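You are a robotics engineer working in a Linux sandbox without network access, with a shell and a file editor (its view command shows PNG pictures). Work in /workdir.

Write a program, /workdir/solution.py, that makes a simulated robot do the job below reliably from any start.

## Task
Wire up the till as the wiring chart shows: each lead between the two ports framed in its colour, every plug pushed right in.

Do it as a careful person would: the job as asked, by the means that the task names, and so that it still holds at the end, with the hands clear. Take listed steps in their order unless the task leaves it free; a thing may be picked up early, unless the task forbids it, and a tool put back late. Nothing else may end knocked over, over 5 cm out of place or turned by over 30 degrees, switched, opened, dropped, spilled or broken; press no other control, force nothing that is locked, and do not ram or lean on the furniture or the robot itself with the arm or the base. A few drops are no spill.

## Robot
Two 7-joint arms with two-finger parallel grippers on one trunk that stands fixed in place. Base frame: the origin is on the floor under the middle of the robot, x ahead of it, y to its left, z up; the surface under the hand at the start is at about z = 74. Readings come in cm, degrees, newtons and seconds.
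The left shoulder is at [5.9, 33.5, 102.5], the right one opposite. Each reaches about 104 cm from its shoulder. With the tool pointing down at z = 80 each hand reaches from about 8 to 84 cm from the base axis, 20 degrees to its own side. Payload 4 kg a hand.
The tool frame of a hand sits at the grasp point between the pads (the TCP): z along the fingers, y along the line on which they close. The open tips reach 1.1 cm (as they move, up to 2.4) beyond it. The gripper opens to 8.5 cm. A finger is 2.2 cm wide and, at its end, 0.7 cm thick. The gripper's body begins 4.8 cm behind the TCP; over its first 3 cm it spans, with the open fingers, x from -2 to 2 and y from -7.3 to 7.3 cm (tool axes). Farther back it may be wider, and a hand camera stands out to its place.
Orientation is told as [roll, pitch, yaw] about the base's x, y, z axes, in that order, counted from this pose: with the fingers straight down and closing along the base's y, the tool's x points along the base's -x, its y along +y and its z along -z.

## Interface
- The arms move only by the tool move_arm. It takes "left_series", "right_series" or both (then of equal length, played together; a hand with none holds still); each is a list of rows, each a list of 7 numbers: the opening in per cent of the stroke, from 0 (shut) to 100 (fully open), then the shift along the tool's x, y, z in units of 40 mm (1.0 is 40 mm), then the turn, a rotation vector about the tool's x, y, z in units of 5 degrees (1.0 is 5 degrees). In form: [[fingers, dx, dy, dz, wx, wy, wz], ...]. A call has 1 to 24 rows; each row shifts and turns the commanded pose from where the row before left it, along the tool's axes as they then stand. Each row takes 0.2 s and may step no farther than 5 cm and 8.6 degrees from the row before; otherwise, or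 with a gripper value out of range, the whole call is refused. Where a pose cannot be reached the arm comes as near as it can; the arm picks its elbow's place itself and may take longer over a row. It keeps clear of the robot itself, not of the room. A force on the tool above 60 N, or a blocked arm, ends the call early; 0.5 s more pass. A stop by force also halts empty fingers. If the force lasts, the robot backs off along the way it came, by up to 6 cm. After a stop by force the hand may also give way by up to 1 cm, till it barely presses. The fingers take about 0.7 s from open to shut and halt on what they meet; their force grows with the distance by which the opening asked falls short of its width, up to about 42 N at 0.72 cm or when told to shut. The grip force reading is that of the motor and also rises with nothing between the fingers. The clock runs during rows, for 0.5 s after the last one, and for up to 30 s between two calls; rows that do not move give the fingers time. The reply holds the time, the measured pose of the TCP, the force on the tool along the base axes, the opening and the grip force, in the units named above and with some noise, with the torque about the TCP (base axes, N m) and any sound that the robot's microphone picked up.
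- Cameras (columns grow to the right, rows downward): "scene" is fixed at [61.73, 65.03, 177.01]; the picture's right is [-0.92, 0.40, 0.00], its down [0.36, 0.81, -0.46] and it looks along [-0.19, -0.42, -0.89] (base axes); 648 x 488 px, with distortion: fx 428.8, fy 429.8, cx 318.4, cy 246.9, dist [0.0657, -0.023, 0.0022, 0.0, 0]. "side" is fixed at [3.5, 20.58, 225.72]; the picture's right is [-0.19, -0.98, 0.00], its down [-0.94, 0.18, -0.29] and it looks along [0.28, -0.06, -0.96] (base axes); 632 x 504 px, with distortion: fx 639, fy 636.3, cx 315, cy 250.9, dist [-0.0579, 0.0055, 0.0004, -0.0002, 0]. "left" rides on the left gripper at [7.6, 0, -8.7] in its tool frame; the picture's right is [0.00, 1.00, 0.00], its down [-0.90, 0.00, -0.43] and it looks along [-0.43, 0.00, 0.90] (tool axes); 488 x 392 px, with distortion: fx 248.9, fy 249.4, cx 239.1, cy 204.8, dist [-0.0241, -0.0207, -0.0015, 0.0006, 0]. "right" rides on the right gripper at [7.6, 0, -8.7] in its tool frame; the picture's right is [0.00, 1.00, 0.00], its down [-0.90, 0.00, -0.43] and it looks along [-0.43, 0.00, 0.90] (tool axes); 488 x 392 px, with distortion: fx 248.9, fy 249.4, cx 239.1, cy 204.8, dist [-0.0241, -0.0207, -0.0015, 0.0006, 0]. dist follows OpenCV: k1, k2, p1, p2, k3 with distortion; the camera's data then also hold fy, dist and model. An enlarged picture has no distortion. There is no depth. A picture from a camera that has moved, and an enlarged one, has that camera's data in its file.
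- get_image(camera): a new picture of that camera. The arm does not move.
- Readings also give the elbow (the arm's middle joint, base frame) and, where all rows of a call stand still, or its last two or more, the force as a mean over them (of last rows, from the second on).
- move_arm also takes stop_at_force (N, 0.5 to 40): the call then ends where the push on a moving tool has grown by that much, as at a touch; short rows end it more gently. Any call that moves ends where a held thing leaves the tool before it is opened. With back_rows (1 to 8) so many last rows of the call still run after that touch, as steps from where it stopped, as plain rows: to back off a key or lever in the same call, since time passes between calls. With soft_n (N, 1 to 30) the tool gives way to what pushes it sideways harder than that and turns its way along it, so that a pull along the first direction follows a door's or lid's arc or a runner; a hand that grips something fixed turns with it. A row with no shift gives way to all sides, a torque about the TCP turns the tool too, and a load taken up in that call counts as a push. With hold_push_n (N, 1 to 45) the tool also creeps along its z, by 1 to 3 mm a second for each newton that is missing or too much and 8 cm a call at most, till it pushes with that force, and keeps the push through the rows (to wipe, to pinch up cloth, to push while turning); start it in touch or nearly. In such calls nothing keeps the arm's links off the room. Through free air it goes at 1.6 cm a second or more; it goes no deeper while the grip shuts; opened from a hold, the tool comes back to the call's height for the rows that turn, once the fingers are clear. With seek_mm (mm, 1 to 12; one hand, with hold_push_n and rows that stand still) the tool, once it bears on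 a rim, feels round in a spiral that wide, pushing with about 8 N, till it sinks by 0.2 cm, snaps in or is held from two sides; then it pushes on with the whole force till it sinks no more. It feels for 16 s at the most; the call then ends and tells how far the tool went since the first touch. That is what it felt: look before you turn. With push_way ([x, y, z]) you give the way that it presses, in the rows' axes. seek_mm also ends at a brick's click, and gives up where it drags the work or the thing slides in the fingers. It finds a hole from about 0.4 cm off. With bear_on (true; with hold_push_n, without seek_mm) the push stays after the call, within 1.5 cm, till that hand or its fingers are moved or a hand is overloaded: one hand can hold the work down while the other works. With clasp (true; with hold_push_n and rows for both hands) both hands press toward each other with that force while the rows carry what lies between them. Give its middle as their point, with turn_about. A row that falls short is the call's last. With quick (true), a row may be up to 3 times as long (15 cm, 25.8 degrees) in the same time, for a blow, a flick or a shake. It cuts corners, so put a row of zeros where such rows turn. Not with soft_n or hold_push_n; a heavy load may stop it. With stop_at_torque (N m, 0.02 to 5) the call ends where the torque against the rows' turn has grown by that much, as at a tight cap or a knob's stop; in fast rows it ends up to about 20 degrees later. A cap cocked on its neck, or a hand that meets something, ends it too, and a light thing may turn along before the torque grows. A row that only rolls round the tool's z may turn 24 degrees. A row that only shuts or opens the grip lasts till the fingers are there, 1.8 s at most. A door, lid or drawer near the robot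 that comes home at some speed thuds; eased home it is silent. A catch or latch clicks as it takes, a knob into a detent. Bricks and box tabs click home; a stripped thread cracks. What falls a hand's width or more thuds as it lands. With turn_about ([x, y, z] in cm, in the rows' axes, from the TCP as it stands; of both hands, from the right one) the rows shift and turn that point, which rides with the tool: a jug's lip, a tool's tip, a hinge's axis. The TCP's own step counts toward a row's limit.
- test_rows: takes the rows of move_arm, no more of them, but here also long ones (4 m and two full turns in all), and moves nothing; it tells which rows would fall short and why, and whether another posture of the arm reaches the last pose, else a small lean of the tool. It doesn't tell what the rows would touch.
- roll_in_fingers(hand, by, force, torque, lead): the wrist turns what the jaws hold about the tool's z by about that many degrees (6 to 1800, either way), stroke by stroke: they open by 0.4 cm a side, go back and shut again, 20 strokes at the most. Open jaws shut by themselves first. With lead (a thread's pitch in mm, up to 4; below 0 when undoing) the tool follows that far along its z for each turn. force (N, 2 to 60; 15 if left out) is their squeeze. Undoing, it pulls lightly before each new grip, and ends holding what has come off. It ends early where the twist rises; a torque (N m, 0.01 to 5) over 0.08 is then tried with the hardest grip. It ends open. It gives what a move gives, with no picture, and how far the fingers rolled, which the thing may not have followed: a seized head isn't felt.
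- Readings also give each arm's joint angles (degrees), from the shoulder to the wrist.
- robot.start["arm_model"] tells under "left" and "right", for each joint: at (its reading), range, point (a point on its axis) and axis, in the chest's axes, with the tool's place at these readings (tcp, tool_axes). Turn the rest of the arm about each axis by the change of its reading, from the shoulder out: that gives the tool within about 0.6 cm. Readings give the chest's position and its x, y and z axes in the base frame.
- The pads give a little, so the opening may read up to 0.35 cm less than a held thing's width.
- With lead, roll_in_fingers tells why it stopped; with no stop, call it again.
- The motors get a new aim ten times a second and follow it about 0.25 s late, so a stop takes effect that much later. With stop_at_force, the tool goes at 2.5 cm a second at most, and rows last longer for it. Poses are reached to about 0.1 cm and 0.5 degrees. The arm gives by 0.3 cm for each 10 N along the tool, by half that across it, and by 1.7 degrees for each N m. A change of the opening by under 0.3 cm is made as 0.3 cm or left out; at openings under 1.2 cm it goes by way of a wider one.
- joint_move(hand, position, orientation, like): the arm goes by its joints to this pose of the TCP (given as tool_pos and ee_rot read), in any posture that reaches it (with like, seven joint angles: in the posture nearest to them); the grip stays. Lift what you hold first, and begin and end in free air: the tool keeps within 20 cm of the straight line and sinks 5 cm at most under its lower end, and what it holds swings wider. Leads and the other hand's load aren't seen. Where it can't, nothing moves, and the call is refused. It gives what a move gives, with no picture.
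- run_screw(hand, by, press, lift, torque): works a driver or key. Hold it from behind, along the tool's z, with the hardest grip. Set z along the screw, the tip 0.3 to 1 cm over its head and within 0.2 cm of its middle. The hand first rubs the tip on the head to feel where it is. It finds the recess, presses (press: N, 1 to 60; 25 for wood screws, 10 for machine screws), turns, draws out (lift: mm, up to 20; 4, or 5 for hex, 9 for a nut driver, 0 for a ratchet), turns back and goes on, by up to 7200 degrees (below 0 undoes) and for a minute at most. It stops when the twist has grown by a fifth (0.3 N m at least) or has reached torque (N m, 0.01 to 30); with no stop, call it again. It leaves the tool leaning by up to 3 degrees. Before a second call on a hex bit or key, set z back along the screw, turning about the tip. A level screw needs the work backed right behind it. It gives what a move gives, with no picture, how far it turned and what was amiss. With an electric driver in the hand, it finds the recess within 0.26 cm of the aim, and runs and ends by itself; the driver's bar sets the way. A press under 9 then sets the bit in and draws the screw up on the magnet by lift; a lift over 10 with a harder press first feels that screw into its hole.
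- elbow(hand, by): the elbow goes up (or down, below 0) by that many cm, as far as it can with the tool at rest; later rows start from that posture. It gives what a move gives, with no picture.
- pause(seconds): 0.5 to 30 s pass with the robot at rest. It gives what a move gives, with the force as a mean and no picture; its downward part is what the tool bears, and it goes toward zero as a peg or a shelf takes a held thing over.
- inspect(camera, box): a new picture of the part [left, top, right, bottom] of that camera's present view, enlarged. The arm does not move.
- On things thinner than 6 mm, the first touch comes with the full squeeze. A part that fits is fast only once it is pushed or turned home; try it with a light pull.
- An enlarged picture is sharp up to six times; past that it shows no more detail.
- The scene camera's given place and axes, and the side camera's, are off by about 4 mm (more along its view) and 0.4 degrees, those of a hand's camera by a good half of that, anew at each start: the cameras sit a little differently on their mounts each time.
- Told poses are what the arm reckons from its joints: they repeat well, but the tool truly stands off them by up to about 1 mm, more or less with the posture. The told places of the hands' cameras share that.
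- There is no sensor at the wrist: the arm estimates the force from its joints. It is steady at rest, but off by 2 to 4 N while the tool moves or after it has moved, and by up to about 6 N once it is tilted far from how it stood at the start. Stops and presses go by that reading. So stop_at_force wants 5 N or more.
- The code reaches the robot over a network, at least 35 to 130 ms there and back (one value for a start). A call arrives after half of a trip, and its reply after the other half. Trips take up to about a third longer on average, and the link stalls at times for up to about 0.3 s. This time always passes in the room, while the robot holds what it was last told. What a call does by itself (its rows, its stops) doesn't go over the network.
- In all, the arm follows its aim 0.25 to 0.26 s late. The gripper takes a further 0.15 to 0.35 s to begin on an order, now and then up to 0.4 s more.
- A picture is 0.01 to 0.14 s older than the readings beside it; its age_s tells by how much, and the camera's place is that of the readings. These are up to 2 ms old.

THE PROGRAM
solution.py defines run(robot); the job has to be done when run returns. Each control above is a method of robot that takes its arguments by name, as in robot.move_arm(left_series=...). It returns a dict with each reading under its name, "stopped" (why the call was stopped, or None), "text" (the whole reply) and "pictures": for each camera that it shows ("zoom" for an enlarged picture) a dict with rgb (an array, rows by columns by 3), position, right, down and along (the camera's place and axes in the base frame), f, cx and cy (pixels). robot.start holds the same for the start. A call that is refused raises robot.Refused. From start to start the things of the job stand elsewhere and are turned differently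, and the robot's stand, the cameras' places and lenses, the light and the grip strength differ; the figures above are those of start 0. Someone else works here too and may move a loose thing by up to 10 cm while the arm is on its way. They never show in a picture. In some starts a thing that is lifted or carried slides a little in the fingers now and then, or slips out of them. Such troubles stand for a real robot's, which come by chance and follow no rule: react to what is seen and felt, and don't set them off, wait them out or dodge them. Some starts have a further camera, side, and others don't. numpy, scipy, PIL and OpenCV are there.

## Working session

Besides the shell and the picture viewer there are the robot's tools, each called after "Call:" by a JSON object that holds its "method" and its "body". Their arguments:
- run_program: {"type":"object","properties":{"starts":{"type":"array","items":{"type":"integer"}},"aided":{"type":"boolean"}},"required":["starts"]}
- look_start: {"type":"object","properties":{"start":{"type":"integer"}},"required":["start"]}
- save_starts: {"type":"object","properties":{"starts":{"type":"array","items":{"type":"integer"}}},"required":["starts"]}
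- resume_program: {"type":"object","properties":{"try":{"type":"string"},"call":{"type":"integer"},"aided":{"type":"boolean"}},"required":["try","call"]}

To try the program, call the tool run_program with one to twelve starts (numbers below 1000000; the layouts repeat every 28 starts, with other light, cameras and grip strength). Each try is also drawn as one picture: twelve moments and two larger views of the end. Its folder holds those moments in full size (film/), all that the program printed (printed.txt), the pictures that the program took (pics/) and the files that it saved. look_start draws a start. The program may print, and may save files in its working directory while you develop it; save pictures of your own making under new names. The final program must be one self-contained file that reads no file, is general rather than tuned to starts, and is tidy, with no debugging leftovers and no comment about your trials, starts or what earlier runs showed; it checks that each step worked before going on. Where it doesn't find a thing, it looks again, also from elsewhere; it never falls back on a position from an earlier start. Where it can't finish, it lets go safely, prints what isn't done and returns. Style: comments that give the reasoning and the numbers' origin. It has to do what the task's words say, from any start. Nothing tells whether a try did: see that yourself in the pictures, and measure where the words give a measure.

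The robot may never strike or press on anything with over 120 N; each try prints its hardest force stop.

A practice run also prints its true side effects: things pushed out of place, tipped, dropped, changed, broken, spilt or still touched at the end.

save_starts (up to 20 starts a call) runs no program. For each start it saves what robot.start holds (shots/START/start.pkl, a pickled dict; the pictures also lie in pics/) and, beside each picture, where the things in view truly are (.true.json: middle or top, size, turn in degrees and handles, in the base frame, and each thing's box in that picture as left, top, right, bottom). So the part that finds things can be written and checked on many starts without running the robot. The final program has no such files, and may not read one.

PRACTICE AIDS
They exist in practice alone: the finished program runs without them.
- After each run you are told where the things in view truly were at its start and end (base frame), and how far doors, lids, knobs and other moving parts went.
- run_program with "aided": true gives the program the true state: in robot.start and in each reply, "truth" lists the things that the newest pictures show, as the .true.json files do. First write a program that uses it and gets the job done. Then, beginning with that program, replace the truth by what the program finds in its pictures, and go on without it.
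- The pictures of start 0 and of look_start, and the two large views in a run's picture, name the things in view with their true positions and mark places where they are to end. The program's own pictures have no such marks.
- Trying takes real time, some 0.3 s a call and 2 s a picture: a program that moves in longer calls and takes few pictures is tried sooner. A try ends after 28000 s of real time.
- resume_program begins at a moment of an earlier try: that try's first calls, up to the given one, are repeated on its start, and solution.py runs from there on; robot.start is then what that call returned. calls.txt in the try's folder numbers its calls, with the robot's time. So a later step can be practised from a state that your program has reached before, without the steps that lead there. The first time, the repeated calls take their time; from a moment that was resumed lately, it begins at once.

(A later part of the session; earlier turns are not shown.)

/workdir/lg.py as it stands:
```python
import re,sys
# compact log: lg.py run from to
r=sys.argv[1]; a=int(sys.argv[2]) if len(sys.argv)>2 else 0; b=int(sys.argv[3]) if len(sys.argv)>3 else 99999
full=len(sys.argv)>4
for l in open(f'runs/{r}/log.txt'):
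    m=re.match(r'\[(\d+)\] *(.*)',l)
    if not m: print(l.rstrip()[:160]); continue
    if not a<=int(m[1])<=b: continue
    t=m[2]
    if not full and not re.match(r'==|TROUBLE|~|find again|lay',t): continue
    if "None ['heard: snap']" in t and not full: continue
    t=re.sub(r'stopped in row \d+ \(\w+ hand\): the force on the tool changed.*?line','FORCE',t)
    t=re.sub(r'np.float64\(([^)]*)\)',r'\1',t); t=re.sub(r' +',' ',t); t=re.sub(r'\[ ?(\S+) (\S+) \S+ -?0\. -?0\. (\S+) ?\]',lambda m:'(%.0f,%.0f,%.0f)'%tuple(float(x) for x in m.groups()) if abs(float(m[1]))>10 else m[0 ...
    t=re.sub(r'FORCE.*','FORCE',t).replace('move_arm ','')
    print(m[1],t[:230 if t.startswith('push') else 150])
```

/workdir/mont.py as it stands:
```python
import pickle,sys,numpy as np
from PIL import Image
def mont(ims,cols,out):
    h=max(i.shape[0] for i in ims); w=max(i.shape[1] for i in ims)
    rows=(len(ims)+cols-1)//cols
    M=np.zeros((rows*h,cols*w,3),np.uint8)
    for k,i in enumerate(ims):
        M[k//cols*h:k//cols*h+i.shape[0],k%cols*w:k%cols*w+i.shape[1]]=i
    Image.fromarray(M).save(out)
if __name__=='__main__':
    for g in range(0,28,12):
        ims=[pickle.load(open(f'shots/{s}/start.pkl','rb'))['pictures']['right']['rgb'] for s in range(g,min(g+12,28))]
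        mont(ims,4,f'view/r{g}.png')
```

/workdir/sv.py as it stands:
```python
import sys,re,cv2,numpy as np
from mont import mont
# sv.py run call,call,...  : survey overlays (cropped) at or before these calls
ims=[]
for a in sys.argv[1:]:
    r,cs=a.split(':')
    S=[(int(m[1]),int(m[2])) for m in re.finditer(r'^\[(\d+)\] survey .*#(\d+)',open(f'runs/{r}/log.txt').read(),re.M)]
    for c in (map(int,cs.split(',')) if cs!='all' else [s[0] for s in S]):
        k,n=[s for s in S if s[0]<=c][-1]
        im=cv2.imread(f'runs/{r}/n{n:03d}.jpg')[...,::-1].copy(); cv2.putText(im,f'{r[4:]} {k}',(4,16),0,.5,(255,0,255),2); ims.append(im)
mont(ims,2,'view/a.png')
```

Call:
{"method": "run_program", "body": {"starts": [1,12,14,22,25,3,21,7,8,13,16,18]}}

```text
start 1: the program ran to its end; ended at 1072 s after 810 calls; force stops 0; side effects: none; picture: runs/021_start1/film.png
truly, at the start (base frame, cm): yellow lead middle [33.1, 2.3, 74.4]; yellow plug middle [47.0, 3.2, 74.5], turned -69.0 degrees; yellow plug middle [42.3, 11.8, 74.5], turned -67.0 degrees; blue lead middle [31.2, 29.1, 74.3]; blue plug middle [41.8, 20.4, 74.7], turned -108.0 degrees; blue plug middle [44.9, 29.9, 74.7], turned -108.0 degrees; green lead middle [26.4, -8.7, 74.4]; green plug middle [39.6, -10.6, 74.5], turned -116.0 degrees; green plug middle [34.9, -19.5, 74.5], turned -118.0 degrees; red lead middle [35.7, -13.3, 74.4]; red plug middle [46.9, -7.6, 74.6], turned -74.0 degrees; red plug middle [49.8, -17.2, 74.6], turned -73.0 degrees; white lead middle [37.5, -38.1, 74.3]; white plug middle [50.7, -34.9, 74.6], turned -98.0 degrees; white plug middle [49.3, -44.8, 74.6], turned -98.0 degrees; receipt printer middle [60.4, 12.1, 79.9], turned -88.0 degrees
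truly, at the end (base frame, cm): yellow lead middle [42.6, 16.7, 75.3]; yellow plug middle [53.8, 8.0, 74.5], turned -97.0 degrees; yellow plug middle [54.9, 26.5, 78.0], turned -90.0 degrees; blue lead middle [42.9, 2.9, 75.8]; blue plug middle [55.1, -4.9, 78.0], turned -90.0 degrees; blue plug middle [55.1, 12.0, 78.0], turned -88.0 degrees; green lead middle [43.2, -20.7, 76.0]; green plug middle [54.9, -10.4, 78.1], turned -89.0 degrees; green plug middle [54.9, -30.5, 78.0], turned -91.0 degrees; red lead middle [43.8, -27.0, 76.0]; red plug middle [55.2, -15.9, 78.0], turned -90.0 degrees; red plug middle [55.2, -40.3, 78.0], turned -90.0 degrees; white lead middle [44.4, -35.8, 75.8]; white plug middle [54.9, -21.5, 77.9], turned -88.0 degrees; white plug middle [54.9, -50.0, 78.0], turned -91.0 degrees; receipt printer middle [63.1, 12.1, 79.9], turned -90.0 degrees
Not done: no plug was seen right in at the yellow port at y = 1.

start 12: the program ran to its end; ended at 681 s after 549 calls; force stops 0; side effects: none; picture: runs/021_start12/film.png
truly, at the start (base frame, cm): yellow lead middle [43.8, 21.3, 74.3]; yellow plug middle [55.6, 13.9, 74.5], turned -98.0 degrees; yellow plug middle [56.7, 23.8, 74.5], turned -98.0 degrees; blue lead middle [45.1, 23.4, 74.4]; blue plug middle [58.6, 17.9, 74.7], turned -88.0 degrees; blue plug middle [57.1, 28.0, 74.7], turned -98.0 degrees; green lead middle [36.8, -8.8, 74.5]; green plug middle [48.4, -1.6, 74.5], turned -80.0 degrees; green plug middle [50.1, -11.3, 74.6], turned -81.0 degrees; red lead middle [42.9, -1.9, 74.3]; red plug middle [55.5, 3.9, 74.6], turned -87.0 degrees; red plug middle [56.1, -6.1, 74.6], turned -87.0 degrees; white lead middle [36.7, -15.8, 74.2]; white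 plug middle [50.1, -17.9, 74.6], turned -120.0 degrees; white plug middle [45.0, -26.6, 74.6], turned -119.0 degrees; receipt printer middle [73.0, 23.5, 79.9], turned -90.0 degrees
truly, at the end (base frame, cm): yellow lead middle [53.7, 23.1, 76.0]; yellow plug middle [64.9, 11.2, 78.0], turned -91.0 degrees; yellow plug middle [64.9, 35.3, 78.1], turned -90.0 degrees; blue lead middle [53.3, 15.8, 75.9]; blue plug middle [65.1, 5.8, 78.0], turned -91.0 degrees; blue plug middle [65.1, 23.5, 78.0], turned -91.0 degrees; green lead middle [53.7, -11.7, 75.6]; green plug middle [64.9, 0.2, 78.0], turned -89.0 degrees; green plug middle [64.9, -20.5, 77.9], turned -90.0 degrees; red lead middle [53.9, -17.1, 76.0]; red plug middle [65.2, -5.3, 78.0], turned -90.0 degrees; red plug middle [65.2, -30.4, 78.0], turned -90.0 degrees; white lead middle [54.7, -25.4, 75.8]; white plug middle [65.0, -10.8, 78.0], turned -89.0 degrees; white plug middle [64.9, -40.0, 78.0], turned -91.0 degrees; price display middle [73.1, -30.4, 84.4], turned -90.0 degrees
All ten plugs were seen to be right in.

start 14: the program ran to its end; ended at 824 s after 657 calls; force stops 0; side effects: none; picture: runs/021_start14/film.png
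truly, at the start (base frame, cm): yellow lead middle [46.6, 7.1, 74.3]; yellow plug middle [59.8, 3.8, 74.5], turned -82.0 degrees; yellow plug middle [58.4, 13.7, 74.5], turned -82.0 degrees; blue lead middle [50.9, 27.6, 74.3]; blue plug middle [64.6, 27.4, 74.7], turned -69.0 degrees; blue plug middle [61.1, 36.8, 74.7], turned -69.0 degrees; green lead middle [46.2, -10.1, 74.3]; green plug middle [59.2, -6.3, 74.5], turned -88.0 degrees; green plug middle [58.3, -16.1, 74.5], turned -95.0 degrees; red lead middle [49.7, -9.0, 74.4]; red plug middle [60.5, -1.7, 74.6], turned -82.0 degrees; red plug middle [64.1, -11.4, 74.6], turned -81.0 degrees; white lead middle [50.2, -46.0, 74.3]; white plug middle [59.6, -36.2, 74.6], turned -65.0 degrees; white plug middle [63.8, -45.2, 74.6], turned -65.0 degrees
truly, at the end (base frame, cm): yellow lead middle [59.1, 15.9, 75.9]; yellow plug middle [69.9, 6.6, 77.9], turned -93.0 degrees; yellow plug middle [69.5, 30.1, 78.0], turned -81.0 degrees; blue lead middle [58.0, 10.2, 76.1]; blue plug middle [70.1, 1.0, 78.0], turned -91.0 degrees; blue plug middle [70.1, 18.4, 78.0], turned -90.0 degrees; green lead middle [58.6, -14.2, 75.7]; green plug middle [69.9, -4.5, 78.0], turned -90.0 degrees; green plug middle [69.9, -25.5, 78.0], turned -90.0 degrees; red lead middle [58.9, -22.9, 75.9]; red plug middle [70.2, -10.0, 78.0], turned -90.0 degrees; red plug middle [70.2, -35.7, 78.0], turned -90.0 degrees; white lead middle [59.8, -30.6, 75.8]; white plug middle [69.9, -15.6, 78.0], turned -88.0 degrees; white plug middle [69.9, -45.4, 78.0], turned -90.0 degrees; receipt printer middle [78.1, 18.5, 79.9], turned -90.0 degrees
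All ten plugs were seen to be right in.

start 22: the program ran to its end; ended at 711 s after 552 calls; force stops 0; side effects: none; picture: runs/021_start22/film.png
truly, at the start (base frame, cm): yellow lead middle [43.6, 7.1, 74.3]; yellow plug middle [56.2, 1.9, 74.5], turned -91.0 degrees; yellow plug middle [56.3, 11.9, 74.5], turned -91.0 degrees; blue lead middle [40.9, 13.5, 74.4]; blue plug middle [53.7, 8.5, 74.7], turned -91.0 degrees; blue plug middle [53.7, 18.4, 74.7], turned -90.0 degrees; green lead middle [38.7, -9.3, 74.4]; green plug middle [52.3, -9.7, 74.6], turned -110.0 degrees; green plug middle [48.5, -18.5, 74.6], turned -111.0 degrees; red lead middle [48.2, -11.5, 74.3]; red plug middle [60.3, -4.9, 74.6], turned -83.0 degrees; red plug middle [61.7, -14.8, 74.6], turned -82.0 degrees; white lead middle [43.6, -43.2, 74.3]; white plug middle [56.0, -37.6, 74.6], turned -88.0 degrees; white plug middle [56.4, -47.6, 74.6], turned -88.0 degrees; receipt printer middle [70.5, 13.5, 79.9], turned -87.0 degrees
truly, at the end (base frame, cm): yellow lead middle [53.3, 13.2, 76.1]; yellow plug middle [64.9, 1.3, 78.0], turned -91.0 degrees; yellow plug middle [64.4, 25.5, 78.0], turned -82.0 degrees; blue lead middle [52.9, 4.6, 75.9]; blue plug middle [65.1, -4.2, 78.0], turned -91.0 degrees; blue plug middle [65.1, 13.6, 78.0], turned -88.0 degrees; green lead middle [53.1, -19.7, 75.8]; green plug middle [64.9, -9.8, 78.0], turned -89.0 degrees; green plug middle [64.9, -29.7, 78.0], turned -93.0 degrees; red lead middle [53.8, -27.8, 76.1]; red plug middle [65.2, -15.3, 78.0], turned -90.0 degrees; red plug middle [65.1, -40.3, 78.0], turned -90.0 degrees; white lead middle [54.6, -35.4, 75.8]; white plug middle [64.9,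 -20.8, 78.0], turned -89.0 degrees; white plug middle [65.0, -49.9, 78.0], turned -91.0 degrees; receipt printer middle [73.1, 13.7, 79.9], turned -90.0 degrees
All ten plugs were seen to be right in.

start 25: the program ran to its end; ended at 1216 s after 989 calls; force stops 0; side effects: none; picture: runs/021_start25/film.png
truly, at the start (base frame, cm): yellow lead middle [31.6, 3.9, 74.4]; yellow plug middle [44.8, 1.5, 74.5], turned -83.0 degrees; yellow plug middle [43.1, 11.2, 74.5], turned -82.0 degrees; blue lead middle [30.9, 30.4, 74.3]; blue plug middle [44.3, 33.7, 74.7], turned -55.0 degrees; blue plug middle [38.5, 41.9, 74.7], turned -55.0 degrees; green lead middle [28.7, -19.9, 74.3]; green plug middle [38.7, -10.7, 74.5], turned -69.0 degrees; green plug middle [42.3, -20.1, 74.5], turned -69.0 degrees; red lead middle [31.8, 2.7, 74.4]; red plug middle [45.5, 6.0, 74.6], turned -91.0 degrees; red plug middle [43.7, -3.9, 74.6], turned -96.0 degrees; white lead middle [30.6, -33.0, 74.3]; white plug middle [44.2, -31.9, 74.6], turned -107.0 degrees; white plug middle [41.3, -41.4, 74.6], turned -107.0 degrees; card terminal middle [58.0, -20.5, 77.6], turned -90.0 degrees
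truly, at the end (base frame, cm): yellow lead middle [39.8, 21.5, 76.0]; yellow plug middle [48.9, 10.8, 77.9], turned -91.0 degrees; yellow plug middle [49.6, 36.7, 78.0], turned -82.0 degrees; blue lead middle [37.5, 14.3, 75.8]; blue plug middle [48.9, 5.3, 78.0], turned -92.0 degrees; blue plug middle [50.1, 23.5, 78.0], turned -88.0 degrees; green lead middle [37.5, -10.3, 75.7]; green plug middle [48.5, -0.2, 77.9], turned -90.0 degrees; green plug middle [49.9, -20.5, 77.9], turned -90.0 degrees; red lead middle [38.3, -18.5, 76.6]; red plug middle [48.6, -5.7, 78.1], turned -92.0 degrees; red plug middle [50.2, -30.4, 78.0], turned -90.0 degrees; white lead middle [38.7, -25.8, 75.8]; white plug middle [48.1, -11.2, 77.9], turned -91.0 degrees; white plug middle [50.0, -40.0, 78.0], turned -91.0 degrees; receipt printer middle [58.1, 23.5, 79.9], turned -90.0 degrees
Not done: no plug was seen right in at the red port at y = -6.

start 3: the program ran to its end; ended at 894 s after 730 calls; force stops 0; side effects: none; picture: runs/021_start3/film.png
truly, at the start (base frame, cm): yellow lead middle [34.2, 15.9, 74.3]; yellow plug middle [43.8, 6.2, 74.5], turned -112.0 degrees; yellow plug middle [47.6, 15.4, 74.5], turned -111.0 degrees; blue lead middle [39.2, 42.8, 74.3]; blue plug middle [51.8, 37.2, 74.7], turned -93.0 degrees; blue plug middle [52.3, 47.2, 74.7], turned -93.0 degrees; green lead middle [41.8, -9.6, 74.3]; green plug middle [55.3, -8.7, 74.5], turned -108.0 degrees; green plug middle [52.3, -18.3, 74.5], turned -108.0 degrees; red lead middle [39.7, 15.6, 74.4]; red plug middle [51.6, 21.8, 74.6], turned -89.0 degrees; red plug middle [53.5, 10.9, 74.6], turned -87.0 degrees; white lead middle [39.9, -34.9, 74.3]; white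 plug middle [51.4, -27.6, 74.6], turned -79.0 degrees; white plug middle [53.3, -37.5, 74.6], turned -79.0 degrees; card terminal middle [67.4, -15.5, 77.6], turned -90.0 degrees
truly, at the end (base frame, cm): yellow lead middle [48.9, 28.6, 76.0]; yellow plug middle [59.9, 16.0, 78.0], turned -90.0 degrees; yellow plug middle [59.9, 41.8, 78.0], turned -86.0 degrees; blue lead middle [48.0, 19.6, 75.8]; blue plug middle [60.1, 10.5, 78.0], turned -91.0 degrees; blue plug middle [60.1, 28.9, 78.0], turned -89.0 degrees; green lead middle [48.5, -0.8, 76.1]; green plug middle [59.9, 5.1, 77.9], turned -93.0 degrees; green plug middle [59.4, -13.9, 78.0], turned -103.0 degrees; red lead middle [49.3, -15.0, 76.2]; red plug middle [60.2, -0.5, 78.0], turned -90.0 degrees; red plug middle [59.6, -27.1, 78.0], turned -84.0 degrees; white lead middle [49.6, -20.5, 76.0]; white plug middle [60.0, -6.1, 78.0], turned -89.0 degrees; white plug middle [59.9, -34.9, 78.0], turned -90.0 degrees; price display middle [67.5, -26.2, 84.4], turned -84.0 degrees
All ten plugs were seen to be right in.

start 21: the program ran to its end; ended at 1726 s after 1437 calls; force stops 0; side effects: none; picture: runs/021_start21/film.png
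truly, at the start (base frame, cm): yellow lead middle [40.3, 4.5, 74.3]; yellow plug middle [54.5, 5.2, 74.6], turned -62.0 degrees; yellow plug middle [47.7, 16.4, 74.5], turned -59.0 degrees; blue lead middle [35.9, 27.8, 74.3]; blue plug middle [48.5, 22.3, 74.7], turned -92.0 degrees; blue plug middle [48.9, 32.3, 74.7], turned -92.0 degrees; green lead middle [40.8, -1.0, 74.4]; green plug middle [55.5, -5.0, 74.5], turned -122.0 degrees; green plug middle [46.6, -11.1, 74.5], turned -115.0 degrees; red lead middle [41.2, 5.7, 74.6]; red plug middle [54.1, 10.0, 74.6], turned -92.0 degrees; red plug middle [54.1, 0.1, 74.7], turned -92.0 degrees; white lead middle [40.7, -27.6, 74.3]; white plug middle [53.6, -23.5, 74.6], turned -94.0 degrees; white plug middle [52.9, -33.5, 74.6], turned -94.0 degrees; price display middle [68.0, -25.3, 84.4], turned -90.0 degrees
truly, at the end (base frame, cm): yellow lead middle [46.1, 28.6, 75.1]; yellow plug middle [50.6, 9.6, 75.0], turned -148.0 degrees; yellow plug middle [59.9, 40.7, 78.0], turned -89.0 degrees; blue lead middle [47.4, 20.9, 76.1]; blue plug middle [60.1, 10.5, 78.0], turned -91.0 degrees; blue plug middle [58.6, 29.3, 78.1], turned -94.0 degrees; green lead middle [50.6, 12.9, 76.7]; green plug middle [47.2, 4.7, 74.6], turned 145.0 degrees; green plug middle [59.9, 5.0, 78.0], turned 89.0 degrees; red lead middle [49.3, -8.8, 75.4]; red plug middle [50.7, 13.6, 75.0], turned -19.0 degrees; red plug middle [60.2, -25.3, 78.0], turned -90.0 degrees; white lead middle [49.9, -21.1, 75.8]; white plug middle [59.9, -6.1, 78.0], turned -88.0 degrees; white plug middle [59.8, -36.3, 78.0], turned -94.0 degrees; receipt printer middle [66.6, 28.8, 79.9], turned -93.0 degrees
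Not done: no plug was seen right in at the green port at y = -16; no plug was seen right in at the red port at y = -2; no plug was seen right in at the yellow port at y = 16.

start 7: the program ran to its end; ended at 752 s after 581 calls; force stops 0; side effects: none; picture: runs/021_start7/film.png
truly, at the start (base frame, cm): yellow lead middle [35.3, 12.4, 74.3]; yellow plug middle [48.2, 7.9, 74.5], turned -88.0 degrees; yellow plug middle [47.8, 17.9, 74.5], turned -88.0 degrees; blue lead middle [41.1, 30.2, 74.3]; blue plug middle [53.7, 24.7, 74.7], turned -92.0 degrees; blue plug middle [54.1, 34.6, 74.7], turned -92.0 degrees; green lead middle [40.9, -7.3, 74.4]; green plug middle [54.3, -6.1, 74.5], turned -106.0 degrees; green plug middle [51.5, -15.7, 74.5], turned -106.0 degrees; red lead middle [39.5, -4.0, 74.3]; red plug middle [53.0, -0.7, 74.6], turned -97.0 degrees; red plug middle [51.7, -10.6, 74.6], turned -97.0 degrees; white lead middle [38.1, -45.0, 74.3]; white plug middle [49.9, -38.2, 74.6], turned -81.0 degrees; white plug middle [51.3, -48.0, 74.6], turned -81.0 degrees; receipt printer middle [66.6, 18.6, 79.9], turned -93.0 degrees
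truly, at the end (base frame, cm): yellow lead middle [48.9, 19.6, 75.9]; yellow plug middle [59.9, 6.8, 78.0], turned -91.0 degrees; yellow plug middle [59.9, 32.8, 78.0], turned -87.0 degrees; blue lead middle [47.9, 9.9, 75.8]; blue plug middle [60.1, 1.3, 78.0], turned -90.0 degrees; blue plug middle [60.1, 18.5, 78.0], turned -92.0 degrees; green lead middle [48.3, -15.2, 75.8]; green plug middle [59.9, -4.2, 78.0], turned -89.0 degrees; green plug middle [59.9, -25.5, 78.0], turned -90.0 degrees; red lead middle [48.9, -22.6, 76.0]; red plug middle [60.2, -9.7, 78.0], turned -90.0 degrees; red plug middle [60.1, -35.3, 78.0], turned -90.0 degrees; white lead middle [49.8, -30.1, 76.0]; white plug middle [60.0, -15.2, 78.0], turned -89.0 degrees; white plug middle [59.9, -45.2, 78.0], turned -93.0 degrees; receipt printer middle [68.1, 18.4, 79.9], turned -90.0 degrees
All ten plugs were seen to be right in.

start 8: the program ran to its end; ended at 1022 s after 805 calls; force stops 0; side effects: none; picture: runs/021_start8/film.png
truly, at the start (base frame, cm): yellow lead middle [39.6, 19.3, 74.3]; yellow plug middle [52.7, 15.7, 74.5], turned -84.0 degrees; yellow plug middle [51.7, 25.6, 74.5], turned -84.0 degrees; blue lead middle [36.6, 38.2, 74.3]; blue plug middle [49.1, 32.4, 74.7], turned -94.0 degrees; blue plug middle [49.7, 42.4, 74.7], turned -94.0 degrees; green lead middle [39.0, -15.6, 74.3]; green plug middle [51.8, -11.3, 74.5], turned -93.0 degrees; green plug middle [51.3, -21.3, 74.5], turned -93.0 degrees; red lead middle [38.0, 3.6, 74.3]; red plug middle [51.1, 8.2, 74.6], turned -92.0 degrees; red plug middle [50.7, -1.8, 74.6], turned -92.0 degrees; white lead middle [40.1, -31.7, 74.3]; white plug middle [51.9, -24.9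, 74.6], turned -82.0 degrees; white plug middle [53.3, -34.8, 74.6], turned -82.0 degrees; card terminal middle [68.0, -15.5, 77.6], turned -90.0 degrees
truly, at the end (base frame, cm): yellow lead middle [49.1, 27.7, 76.0]; yellow plug middle [59.9, 15.9, 78.0], turned -89.0 degrees; yellow plug middle [59.5, 42.7, 78.0], turned -78.0 degrees; blue lead middle [48.6, 22.1, 76.1]; blue plug middle [60.1, 10.5, 78.1], turned -91.0 degrees; blue plug middle [60.1, 28.6, 78.0], turned -92.0 degrees; green lead middle [49.2, -8.4, 76.2]; green plug middle [59.9, 4.9, 78.0], turned -87.0 degrees; green plug middle [59.9, -15.5, 78.0], turned -89.0 degrees; red lead middle [48.9, -11.9, 76.3]; red plug middle [60.2, -0.5, 78.0], turned -90.0 degrees; red plug middle [60.1, -25.1, 78.0], turned -91.0 degrees; white lead middle [50.6, -17.1, 76.9]; white plug middle [59.9, -6.0, 77.9], turned -89.0 degrees; white plug middle [59.6, -34.7, 78.0], turned -98.0 degrees; receipt printer middle [68.1, 28.5, 79.9], turned -90.0 degrees
All ten plugs were seen to be right in.

start 13: the program ran to its end; ended at 788 s after 658 calls; force stops 0; side effects: none; picture: runs/021_start13/film.png
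truly, at the start (base frame, cm): yellow lead middle [31.1, 17.5, 74.4]; yellow plug middle [41.8, 9.2, 74.5], turned -106.0 degrees; yellow plug middle [44.6, 18.8, 74.5], turned -106.0 degrees; blue lead middle [29.4, 36.5, 74.3]; blue plug middle [41.4, 29.7, 74.7], turned -98.0 degrees; blue plug middle [42.8, 39.6, 74.7], turned -98.0 degrees; green lead middle [31.5, -9.9, 74.4]; green plug middle [45.0, -9.3, 74.5], turned -109.0 degrees; green plug middle [41.8, -18.8, 74.5], turned -109.0 degrees; red lead middle [38.1, 11.5, 74.3]; red plug middle [51.8, 13.6, 74.6], turned -102.0 degrees; red plug middle [49.6, 3.9, 74.6], turned -102.0 degrees; white lead middle [35.1, -17.4, 74.3]; white plug middle [48.6, -18.7, 74.6], turned -117.0 degrees; white plug middle [44.1, -27.6, 74.6], turned -117.0 degrees; receipt printer middle [63.0, 23.5, 79.9], turned -90.0 degrees
truly, at the end (base frame, cm): yellow lead middle [42.5, 23.3, 76.1]; yellow plug middle [54.9, 11.2, 77.9], turned -94.0 degrees; yellow plug middle [52.7, 35.7, 78.0], turned -76.0 degrees; blue lead middle [42.9, 14.4, 76.0]; blue plug middle [55.1, 5.5, 78.0], turned -90.0 degrees; blue plug middle [55.1, 23.5, 78.0], turned -90.0 degrees; green lead middle [43.2, -10.3, 75.8]; green plug middle [54.9, 0.0, 78.0], turned -89.0 degrees; green plug middle [54.9, -20.5, 78.0], turned -91.0 degrees; red lead middle [43.8, -17.9, 76.1]; red plug middle [55.2, -5.5, 78.0], turned -90.0 degrees; red plug middle [55.2, -30.3, 78.0], turned -90.0 degrees; white lead middle [44.6, -25.4, 75.7]; white plug middle [54.9, -11.0, 78.0], turned -89.0 degrees; white plug middle [54.6, -40.6, 78.0], turned -99.0 degrees; price display middle [63.1, -30.3, 84.4], turned -90.0 degrees
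All ten plugs were seen to be right in.

start 16: the program ran to its end; ended at 767 s after 617 calls; force stops 0; side effects: none; picture: runs/021_start16/film.png
truly, at the start (base frame, cm): yellow lead middle [48.4, 21.8, 74.3]; yellow plug middle [58.3, 12.5, 74.5], turned -111.0 degrees; yellow plug middle [61.9, 21.8, 74.5], turned -111.0 degrees; blue lead middle [42.9, 36.8, 74.3]; blue plug middle [55.5, 31.2, 74.7], turned -92.0 degrees; blue plug middle [56.0, 41.2, 74.7], turned -92.0 degrees; green lead middle [44.2, -18.7, 74.4]; green plug middle [55.3, -10.8, 74.5], turned -76.0 degrees; green plug middle [57.6, -20.6, 74.5], turned -76.0 degrees; red lead middle [45.5, 0.9, 74.3]; red plug middle [59.1, 3.4, 74.6], turned -101.0 degrees; red plug middle [57.2, -6.4, 74.6], turned -101.0 degrees; white lead middle [34.1, -22.8, 74.1]; white plug middle [47.0, -18.5, 74.6], turned -93.0 degrees; white plug middle [46.4, -28.5, 74.6], turned -93.0 degrees; price display middle [73.0, -30.3, 84.4], turned -90.0 degrees
truly, at the end (base frame, cm): yellow lead middle [53.4, 24.4, 75.9]; yellow plug middle [64.6, 11.8, 77.9], turned -93.0 degrees; yellow plug middle [64.7, 37.0, 78.0], turned -83.0 degrees; blue lead middle [52.9, 15.5, 75.9]; blue plug middle [64.8, 6.1, 77.9], turned -90.0 degrees; blue plug middle [65.1, 23.5, 78.0], turned -90.0 degrees; green lead middle [53.0, -9.2, 75.7]; green plug middle [64.6, 0.7, 77.9], turned -90.0 degrees; green plug middle [64.9, -19.4, 78.0], turned -91.0 degrees; red lead middle [53.7, -17.5, 75.9]; red plug middle [64.9, -4.8, 77.9], turned -90.0 degrees; red plug middle [65.2, -30.3, 78.0], turned -90.0 degrees; white lead middle [54.5, -24.9, 75.6]; white plug middle [64.7,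 -10.4, 77.9], turned -90.0 degrees; white plug middle [64.6, -40.2, 78.0], turned -99.0 degrees; receipt printer middle [73.1, 23.5, 79.9], turned -90.0 degrees
All ten plugs were seen to be right in.

start 18: the program ran to its end; ended at 760 s after 624 calls; force stops 0; side effects: none; picture: runs/021_start18/film.png
truly, at the start (base frame, cm): yellow lead middle [35.9, 17.6, 74.3]; yellow plug middle [47.8, 11.1, 74.5], turned -97.0 degrees; yellow plug middle [49.0, 21.0, 74.5], turned -97.0 degrees; blue lead middle [32.7, 32.9, 74.3]; blue plug middle [46.3, 30.8, 74.7], turned -78.0 degrees; blue plug middle [44.1, 40.6, 74.7], turned -78.0 degrees; green lead middle [35.3, -26.8, 74.3]; green plug middle [43.6, -16.1, 74.5], turned -59.0 degrees; green plug middle [48.7, -24.7, 74.5], turned -59.0 degrees; red lead middle [34.2, 4.6, 74.3]; red plug middle [47.8, 2.3, 74.6], turned -121.0 degrees; red plug middle [42.7, -6.3, 74.6], turned -121.0 degrees; white lead middle [26.6, -26.0, 74.3]; white plug middle [39.9, -25.7, 74.7], turned -110.0 degrees; white plug middle [37.3, -34.4, 74.7], turned -108.0 degrees; price display middle [63.0, -30.3, 84.4], turned -90.0 degrees
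truly, at the end (base frame, cm): yellow lead middle [44.4, 22.2, 76.0]; yellow plug middle [54.9, 11.0, 78.0], turned -91.0 degrees; yellow plug middle [54.8, 36.9, 78.0], turned -85.0 degrees; blue lead middle [43.3, 15.9, 75.9]; blue plug middle [55.1, 5.5, 78.0], turned -91.0 degrees; blue plug middle [55.0, 23.0, 78.0], turned -89.0 degrees; green lead middle [43.2, -10.6, 75.8]; green plug middle [54.9, 0.0, 78.0], turned -90.0 degrees; green plug middle [54.9, -20.5, 78.0], turned -90.0 degrees; red lead middle [44.2, -19.8, 76.1]; red plug middle [55.1, -5.5, 78.0], turned -90.0 degrees; red plug middle [55.2, -30.3, 78.0], turned -90.0 degrees; white lead middle [44.7, -24.5, 76.3]; white plug middle [54.8, -11.0, 77.9], turned -90.0 degrees; white plug middle [54.9, -40.0, 78.0], turned -90.0 degrees; receipt printer middle [63.0, 23.2, 79.9], turned -89.0 degrees
All ten plugs were seen to be right in.
```

```bash
cd /workdir && cp -r src src_v3b; for s in 1 25; do echo "--- $s"; python lg.py 021_start$s | cut -c1-140; done
```

```text
--- 1
44 == white ('right', -12.0, True) (51,-45,-12) (56,-50,0) 
83 == white ('right', -12.0, True) (53,-35,12) (55,-21,-0) 
95 ~ FORCE
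123 == blue ('left', -12.0, True) (43,20,-18) (55,-5,-0) 
163 == blue ('left', -12.0, True) (46,28,66) (54,12,2) 
211 == drag red (51,-17,18) hidden False hooks {} grips 0 first False 
235 == red ('right', -12.0, True) (44,-18,0) (56,-40,0) 
280 == red ('right', -12.0, True) (47,-7,72) (55,-16,-1) 
324 == drag green (41,-12,-30) hidden False hooks {'yellow': 10.4} grips 12 first False 
349 == drag yellow (48,4,30) hidden False hooks {'green': 18.8} grips 12 first False 
372 == drag yellow (55,15,-30) hidden False hooks {'green': 24.0} grips 0 first False 
395 == drag yellow (56,15,-24) hidden False hooks {'green': 22.1} grips 0 first False 
424 == drag yellow (53,3,-48) hidden False hooks {'green': 18.7} grips 4 first False 
447 == drag yellow (49,15,-72) hidden False hooks {'green': 15.4} grips 12 first False 
476 == drag yellow (49,35,-60) hidden False hooks {'green': 14.8} grips 12 first False 
511 TROUBLE the left arm fell short 
529 TROUBLE the left arm fell short 
547 TROUBLE the left arm fell short 
565 TROUBLE the left arm fell short 
583 TROUBLE the left arm fell short 
601 TROUBLE the left arm fell short 
616 == green ('right', -12.0, True) (32,22,-78) (56,-31,0) 
657 == green ('left', -12.0, True) (43,11,84) (57,-11,1) 
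674 TROUBLE the fingers did not close on the green plug alone 
680 == drag green (45,11,78) hidden False hooks {} grips 12 first True 
694 ~ FORCE
703 ~ None ['heard: thud'] 
705 == yellow ('left', -12.0, True) (46,35,12) (56,26,-0) 
747 == green ('right', -12.0, True) (47,2,48) (57,-11,1) 
--- 25
42 == green ('right', -12.0, True) (44,-19,24) (51,-21,-0) 
81 == white ('right', -12.0, True) (43,-42,-18) (51,-40,-0) 
122 == white ('right', -12.0, True) (46,-32,-12) (51,-11,-1) 
166 == yellow ('left', -12.0, True) (45,11,6) (49,36,7) 
212 == green ('right', -12.0, True) (40,-10,24) (52,-0,0) 
249 == drag red (43,1,-66) hidden False hooks {} grips 0 first False 
279 == drag red (42,1,-66) hidden False hooks {} grips 0 first False 
305 == red ('right', -12.0, True) (40,6,-78) (51,-30,-0) 
404 find again red [array([ 51.4 , -30.33, 78.14, 0. , 0. , -0.05])] 
415 == red ('right', -20.0, True) (50,-31,-30) (52,-30,0) 
460 == yellow ('left', -12.0, True) (45,1,-60) (51,11,1) 
471 ~ FORCE
472 ~ FORCE
475 TROUBLE the left arm stopped: FORCE
484 == red ('left', -12.0, True) (44,8,66) (52,-6,1) 
501 TROUBLE the fingers did not close on the red plug alone 
507 == drag red (40,9,84) hidden False hooks {} grips 12 first True 
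530 == drag red (40,1,54) hidden False hooks {} grips 0 first False 
554 == drag yellow (37,-3,-90) hidden False hooks {} grips 0 first True 
578 == yellow ('left', -12.0, True) (36,5,-66) (51,11,1) 
621 == red ('right', -12.0, True) (39,-1,60) (52,-6,0) 
632 ~ FORCE
633 ~ FORCE
636 TROUBLE the right arm stopped: FORCE
643 == blue ('left', -12.0, True) (46,35,36) (52,5,0) 
688 == blue ('left', -12.0, True) (40,40,72) (50,23,3) 
736 == drag red (39,-1,60) hidden False hooks {} grips 12 first True 
763 == red ('right', -12.0, True) (34,-2,84) (52,-6,0) 
804 == mend red False True 
813 ~ stopped in row 4 (right hand): the held thing left the tool; the commanded pose is now the measured one [] 
813 TROUBLE the right arm stopped: stopped in row 4 (right hand): the held thing left the tool; the commanded pose is now the measured one 
842 find again white [array([ 51.51, -11.09, 78.04, 0. , 0. , 0. ])] 
884 == drag red (53,-4,0) hidden False hooks {} grips 0 first False 
898 ~ FORCE
899 ~ FORCE
902 TROUBLE the right arm stopped: FORCE
908 == drag red (52,-4,0) hidden False hooks {} grips 0 first False 
923 TROUBLE the fingers did not close on the red cord alone 
929 == drag red (52,-4,0) hidden False hooks {} grips 0 first False 
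943 ~ FORCE
944 ~ FORCE
947 TROUBLE the right arm stopped: FORCE
953 == drag red (52,-4,0) hidden False hooks {} grips 0 first False 
967 ~ FORCE
968 ~ FORCE
971 TROUBLE the right arm stopped: FORCE
```

```bash
cd /workdir && python sv.py 021_start1:324,349,372,395,424,447,476,511,616,680; python lg.py 021_start1 476 531 f | cut -c1-200
```

```text
476 survey 4 g(33,19,-72|1.0|47) y(49,35,-60|1.1|46) g(42,42,-60|1.0|47) y(48,43,-120|1.1|46) #73
476 costs g19:30.6y g42:43.1y y35:18.6g y43:37.3g 
476 == drag yellow (49,35,-60) hidden False hooks {'green': 14.8} grips 12 first False 
482 pinch left 180 (36,51,-88) (36,51,-88) goal (36,56,-88) 0.01 #74
486 pinched 0.33 [-2.3 -0.5 3.9] 
505 survey 4 g(32,22,-78|0.9|47) y(48,39,-66|1.1|19) g(42,47,-60|1.0|47) y(49,48,54|1.0|6) #75
505 costs g22:31.0y g47:43.5y y39:21.0g y48:37.5w 
511 TROUBLE the left arm fell short 
523 survey 4 g(32,22,-78|0.9|47) y(48,39,-66|1.1|19) g(42,47,-60|1.0|47) y(49,48,54|1.1|6) #76
523 costs g22:31.0y g47:43.5y y39:22.5g y48:37.5w 
529 TROUBLE the left arm fell short 
```

View /workdir/view/a.png

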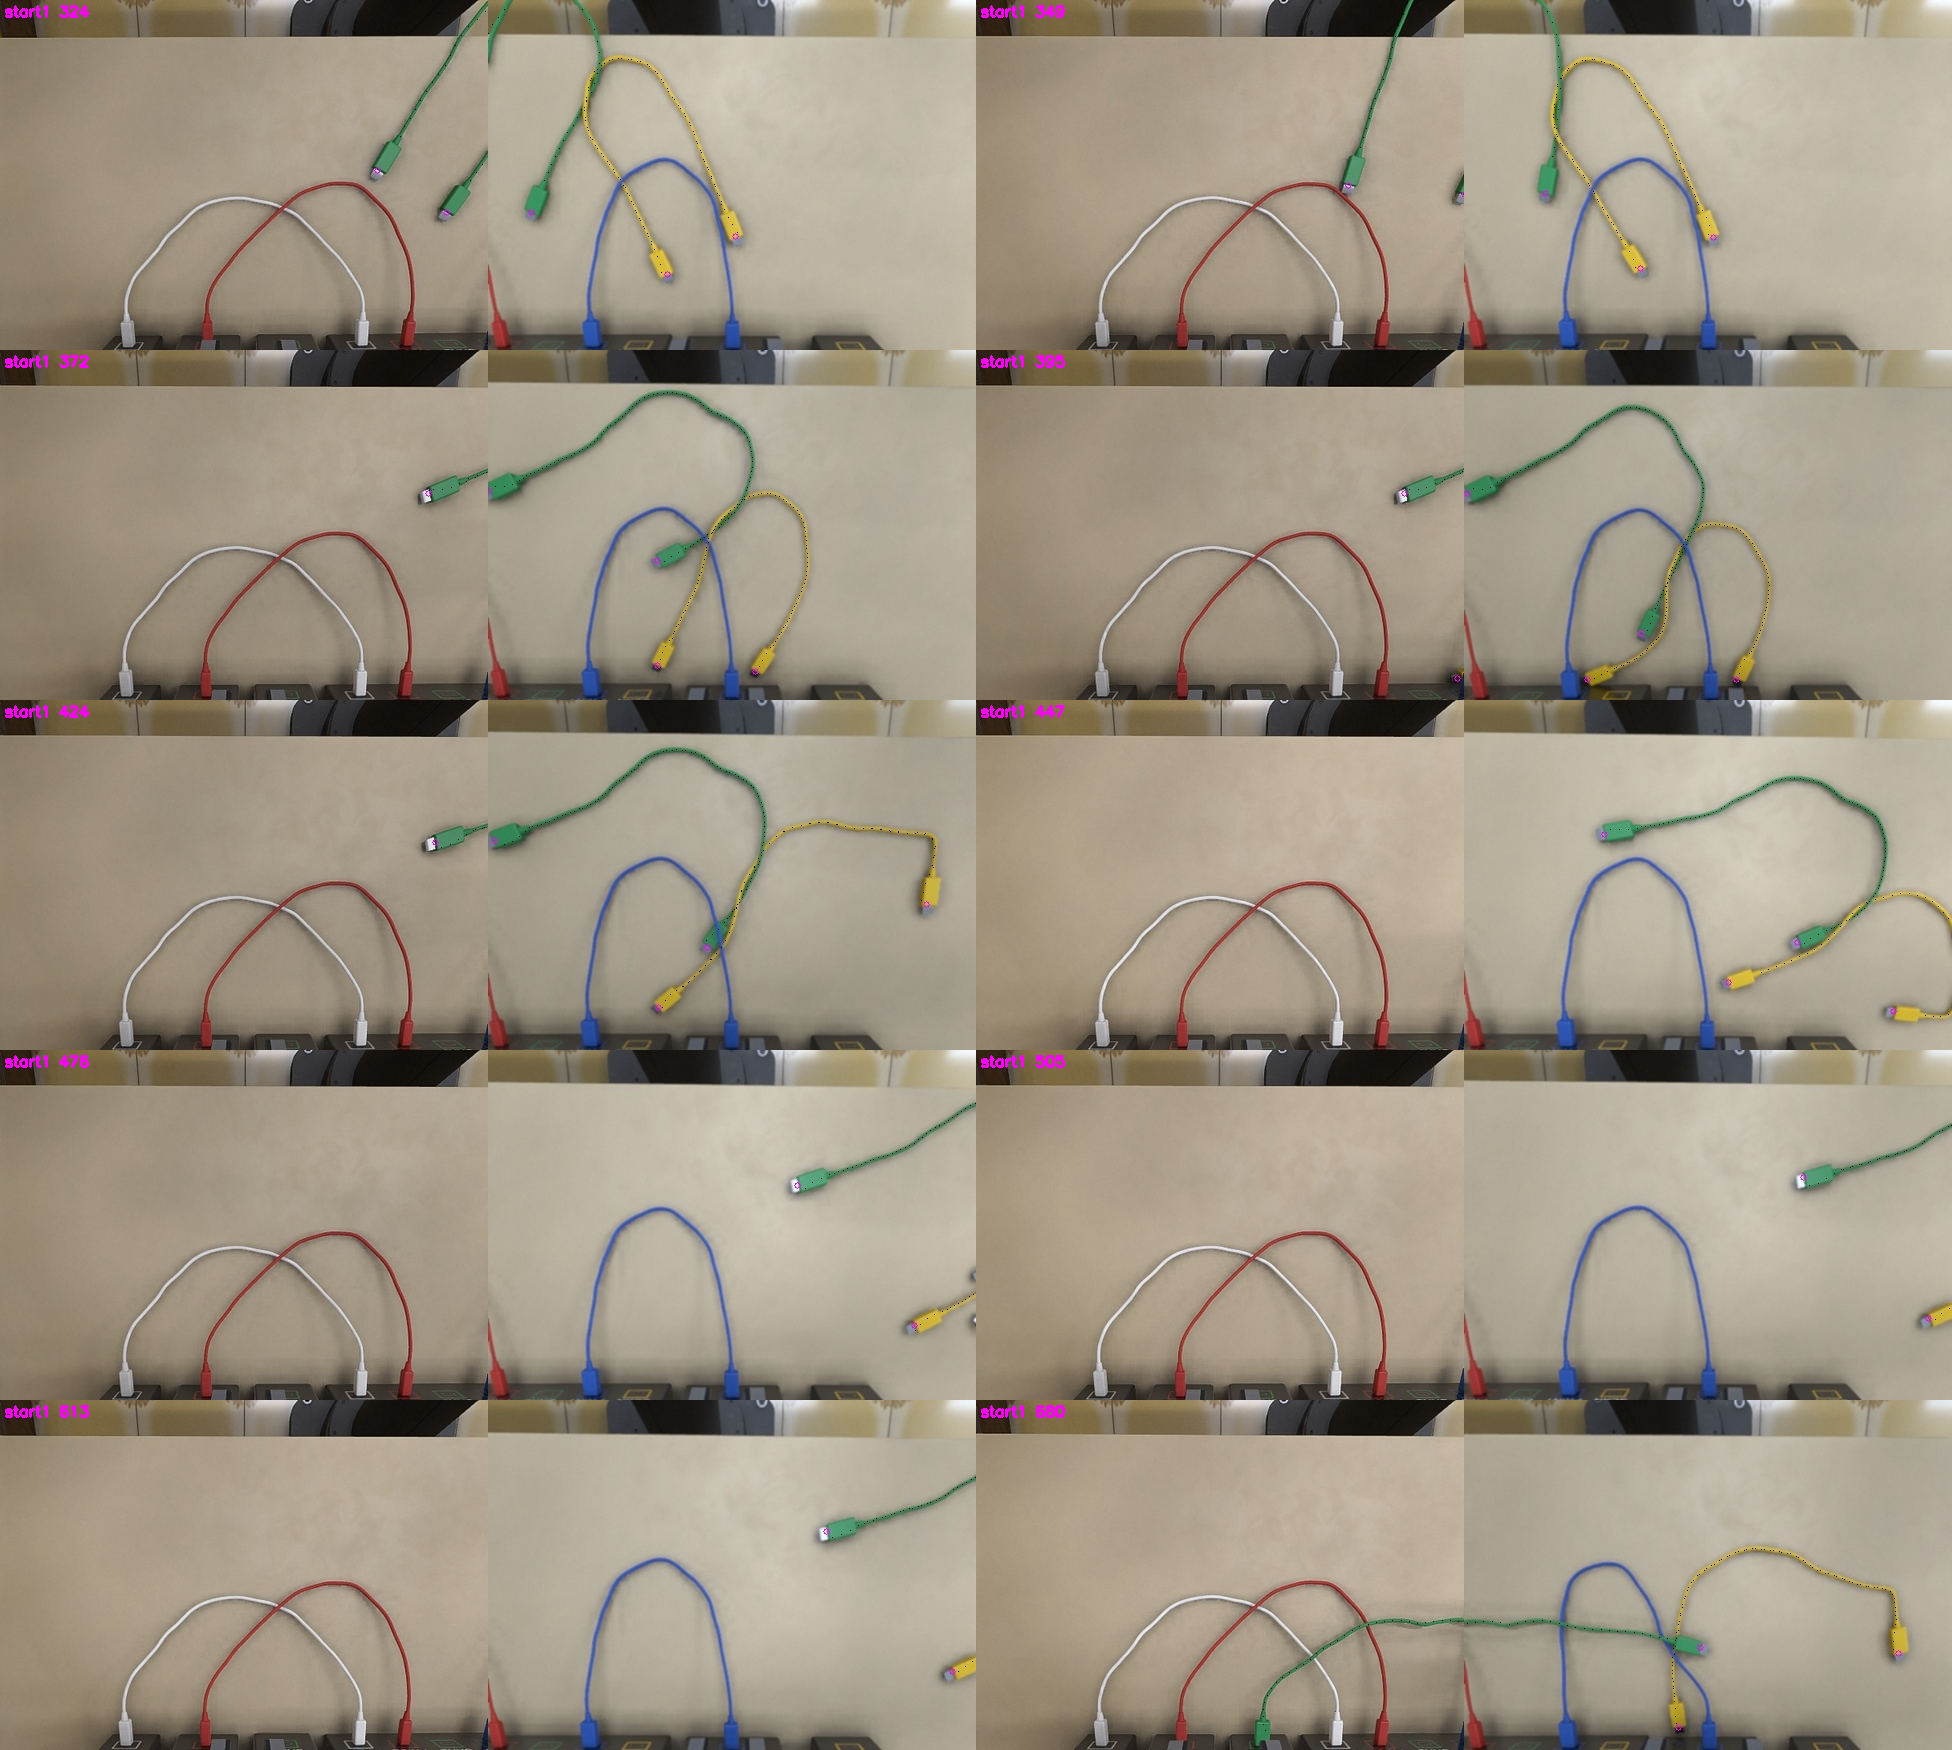

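```bash
cd /workdir && python sv.py 021_start25:42,249,305,415,460,484,554,621,763,884; python lg.py 021_start25 325 404 f | cut -c1-260 | grep -v "^... port"; python lg.py 021_start25 775 884 f | cut -c1-220
```

```text
350 push -1.04/-0,0,0 -0.74/0,0,-0 -0.62/3,1,1 -0.54/7,2,1 -0.55/11,2,2 -0.55/15,2,4 -0.55/20,2,5 -0.55/24,2,6 -0.55/27,2,6 -0.57/31,3,5 -0.62/32,4,6 -0.62/31,6,4 -0.62/31,5,4 -0.58/31,4,6 -0.53/31,5,4 -0.50/30,4,2 -0.39/30,5,-1 -0.38
354 held 1.20 slid [0.5 0.03 0. ] #61
354 gap port [-0.13 -0.03 0. 0. 0. -0.37] 0.82 #62
386 push -1.11/0,-0,1 -0.74/1,1,0 -0.41/1,1,0 -0.14/1,1,-1 -0.02/5,-0,-2 -0.02/9,0,0 -0.02/13,1,2 -0.02/19,0,4 -0.02/23,2,5 0.03/26,2,4 0.05/29,2,4 0.00/30,3,3 -0.05/32,6,3 -0.07/33,6,5 -0.06/32,5,3 0.02/32,3,2 0.23/31,7,1 0.39/32,6,-
390 held 1.20 slid [-0.3 0.03 0. ] #63
390 gap port [0.32 0.32 0. 0. 0. 0.2 ] 0.30 #64
398 seat port 0 [-0.97 -0.09 0. 0. 0. -0.16] 0.10 #65
404 find again red [array([ 51.4 , -30.33, 78.14, 0. , 0. , -0.05])] 
777 grasp red 1.70 1.20 gap 1.20 [2.5 0.3 7.4] dz 0.20 [ 0.3 -0.02 -0.02] covered 0.000 #116
782 held 1.20 slid [ 0.59 0.03 -0. ] #117
782 gap port [-0.87 0.47 0. 0. 0. 0.28] 0.70 #118
796 ~ None ['heard: snap'] 
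796 push -1.18/1,0,0 -0.96/3,-0,2 -0.87/7,-0,3 -0.53/7,-1,4 -0.45/12,-2,6 -0.39/16,-3,4 -0.35/19,-2,5 -0.29/21,-2,4 0.15/20,-1,3 heard: snap [0. 0. 0.25] 1.20 
804 seat port 1 [ 0.04 0.06 0. 0. 0. -0.63] 0.88 #119
804 seat plug [ 0.06 -0.01 0. 0. 0. 1.03] 1.00 #120
804 == mend red False True 
808 grasp red 2.30 None gap 1.20 [ 1.1 -1.2 0.2] dz 0.07 [-0.11 0.07 -0.01] covered 0.000 #121
813 ~ stopped in row 4 (right hand): the held thing left the tool; the commanded pose is now the measured one [] 
813 TROUBLE the right arm stopped: stopped in row 4 (right hand): the held thing left the tool; the commanded pose is now the measured one 
818 seat port 1 [-0.01 -0.01 0. 0. 0. -0.01] 0.85 #122
818 seat plug [-0.05 0.04 0. 0. 0. -0.45] 1.00 #123
823 seat port 1 [ 0. -0. 0. 0. 0. 0.02] 0.88 #124
823 seat plug [ 0.04 0.02 0. 0. 0. -0.02] 0.98 #125
828 seat port 0 [-0.02 -0.05 0. 0. 0. -0.06] 0.79 #126
828 seat plug [0. 0. 0. 0. 0. 0.19] 0.94 #127
833 seat port 0 [ 1.35 -0.04 0. 0. 0. 0.18] 0.08 #128
837 port white (54,-1,-1) 0.50 #129
838 port white (54,2,0) 0.40 #130
839 port red (54,-5,-8) 0.40 #131
840 port white (53,-11,35) 0.46 #132
841 port green (52,-20,18) 0.33 #133
842 find again white [array([ 51.51, -11.09, 78.04, 0. , 0. , 0. ])] 
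846 seat port 1 [-0.01 -0.04 0. 0. 0. 0.2 ] 0.85 #134
846 seat plug [-0.14 0.01 0. 0. 0. 0.89] 0.98 #135
851 seat port 1 [-0.91 0.36 0. 0. 0. 0.13] 0.83 #136
851 seat plug [-1.53 -0.12 0. 0. 0. -4.29] 0.30 #137
858 seat port 0 [ 0.66 -0.49 0. 0. 0. 0.52] 0.79 #138
858 seat plug [-0.11 0.02 0. 0. 0. 0.23] 0.91 #139
863 seat port 1 [ 0.12 -0.01 0. 0. 0. -0.34] 0.79 #140
863 seat plug [-0.03 0. 0. 0. 0. -0.08] 0.87 #141
868 seat port 0 [0.03 0.01 0. 0. 0. 0.06] 0.79 #142
868 seat plug [-0.09 -0. 0. 0. 0. -0.22] 0.95 #143
873 seat port 1 [ 0.02 0.03 0. 0. 0. -0.12] 0.79 #144
873 seat plug [ 0.03 -0. 0. 0. 0. 1.46] 0.96 #145
878 seat port 1 [-0.01 -0.01 0. 0. 0. -0.2 ] 0.79 #146
878 seat plug [-0.01 -0.01 0. 0. 0. 2.49] 0.96 #147
884 survey 2 r(53,-4,0|1.2|48) #148
884 costs r-4:7.6 
884 == drag red (53,-4,0) hidden False hooks {} grips 0 first False 
```

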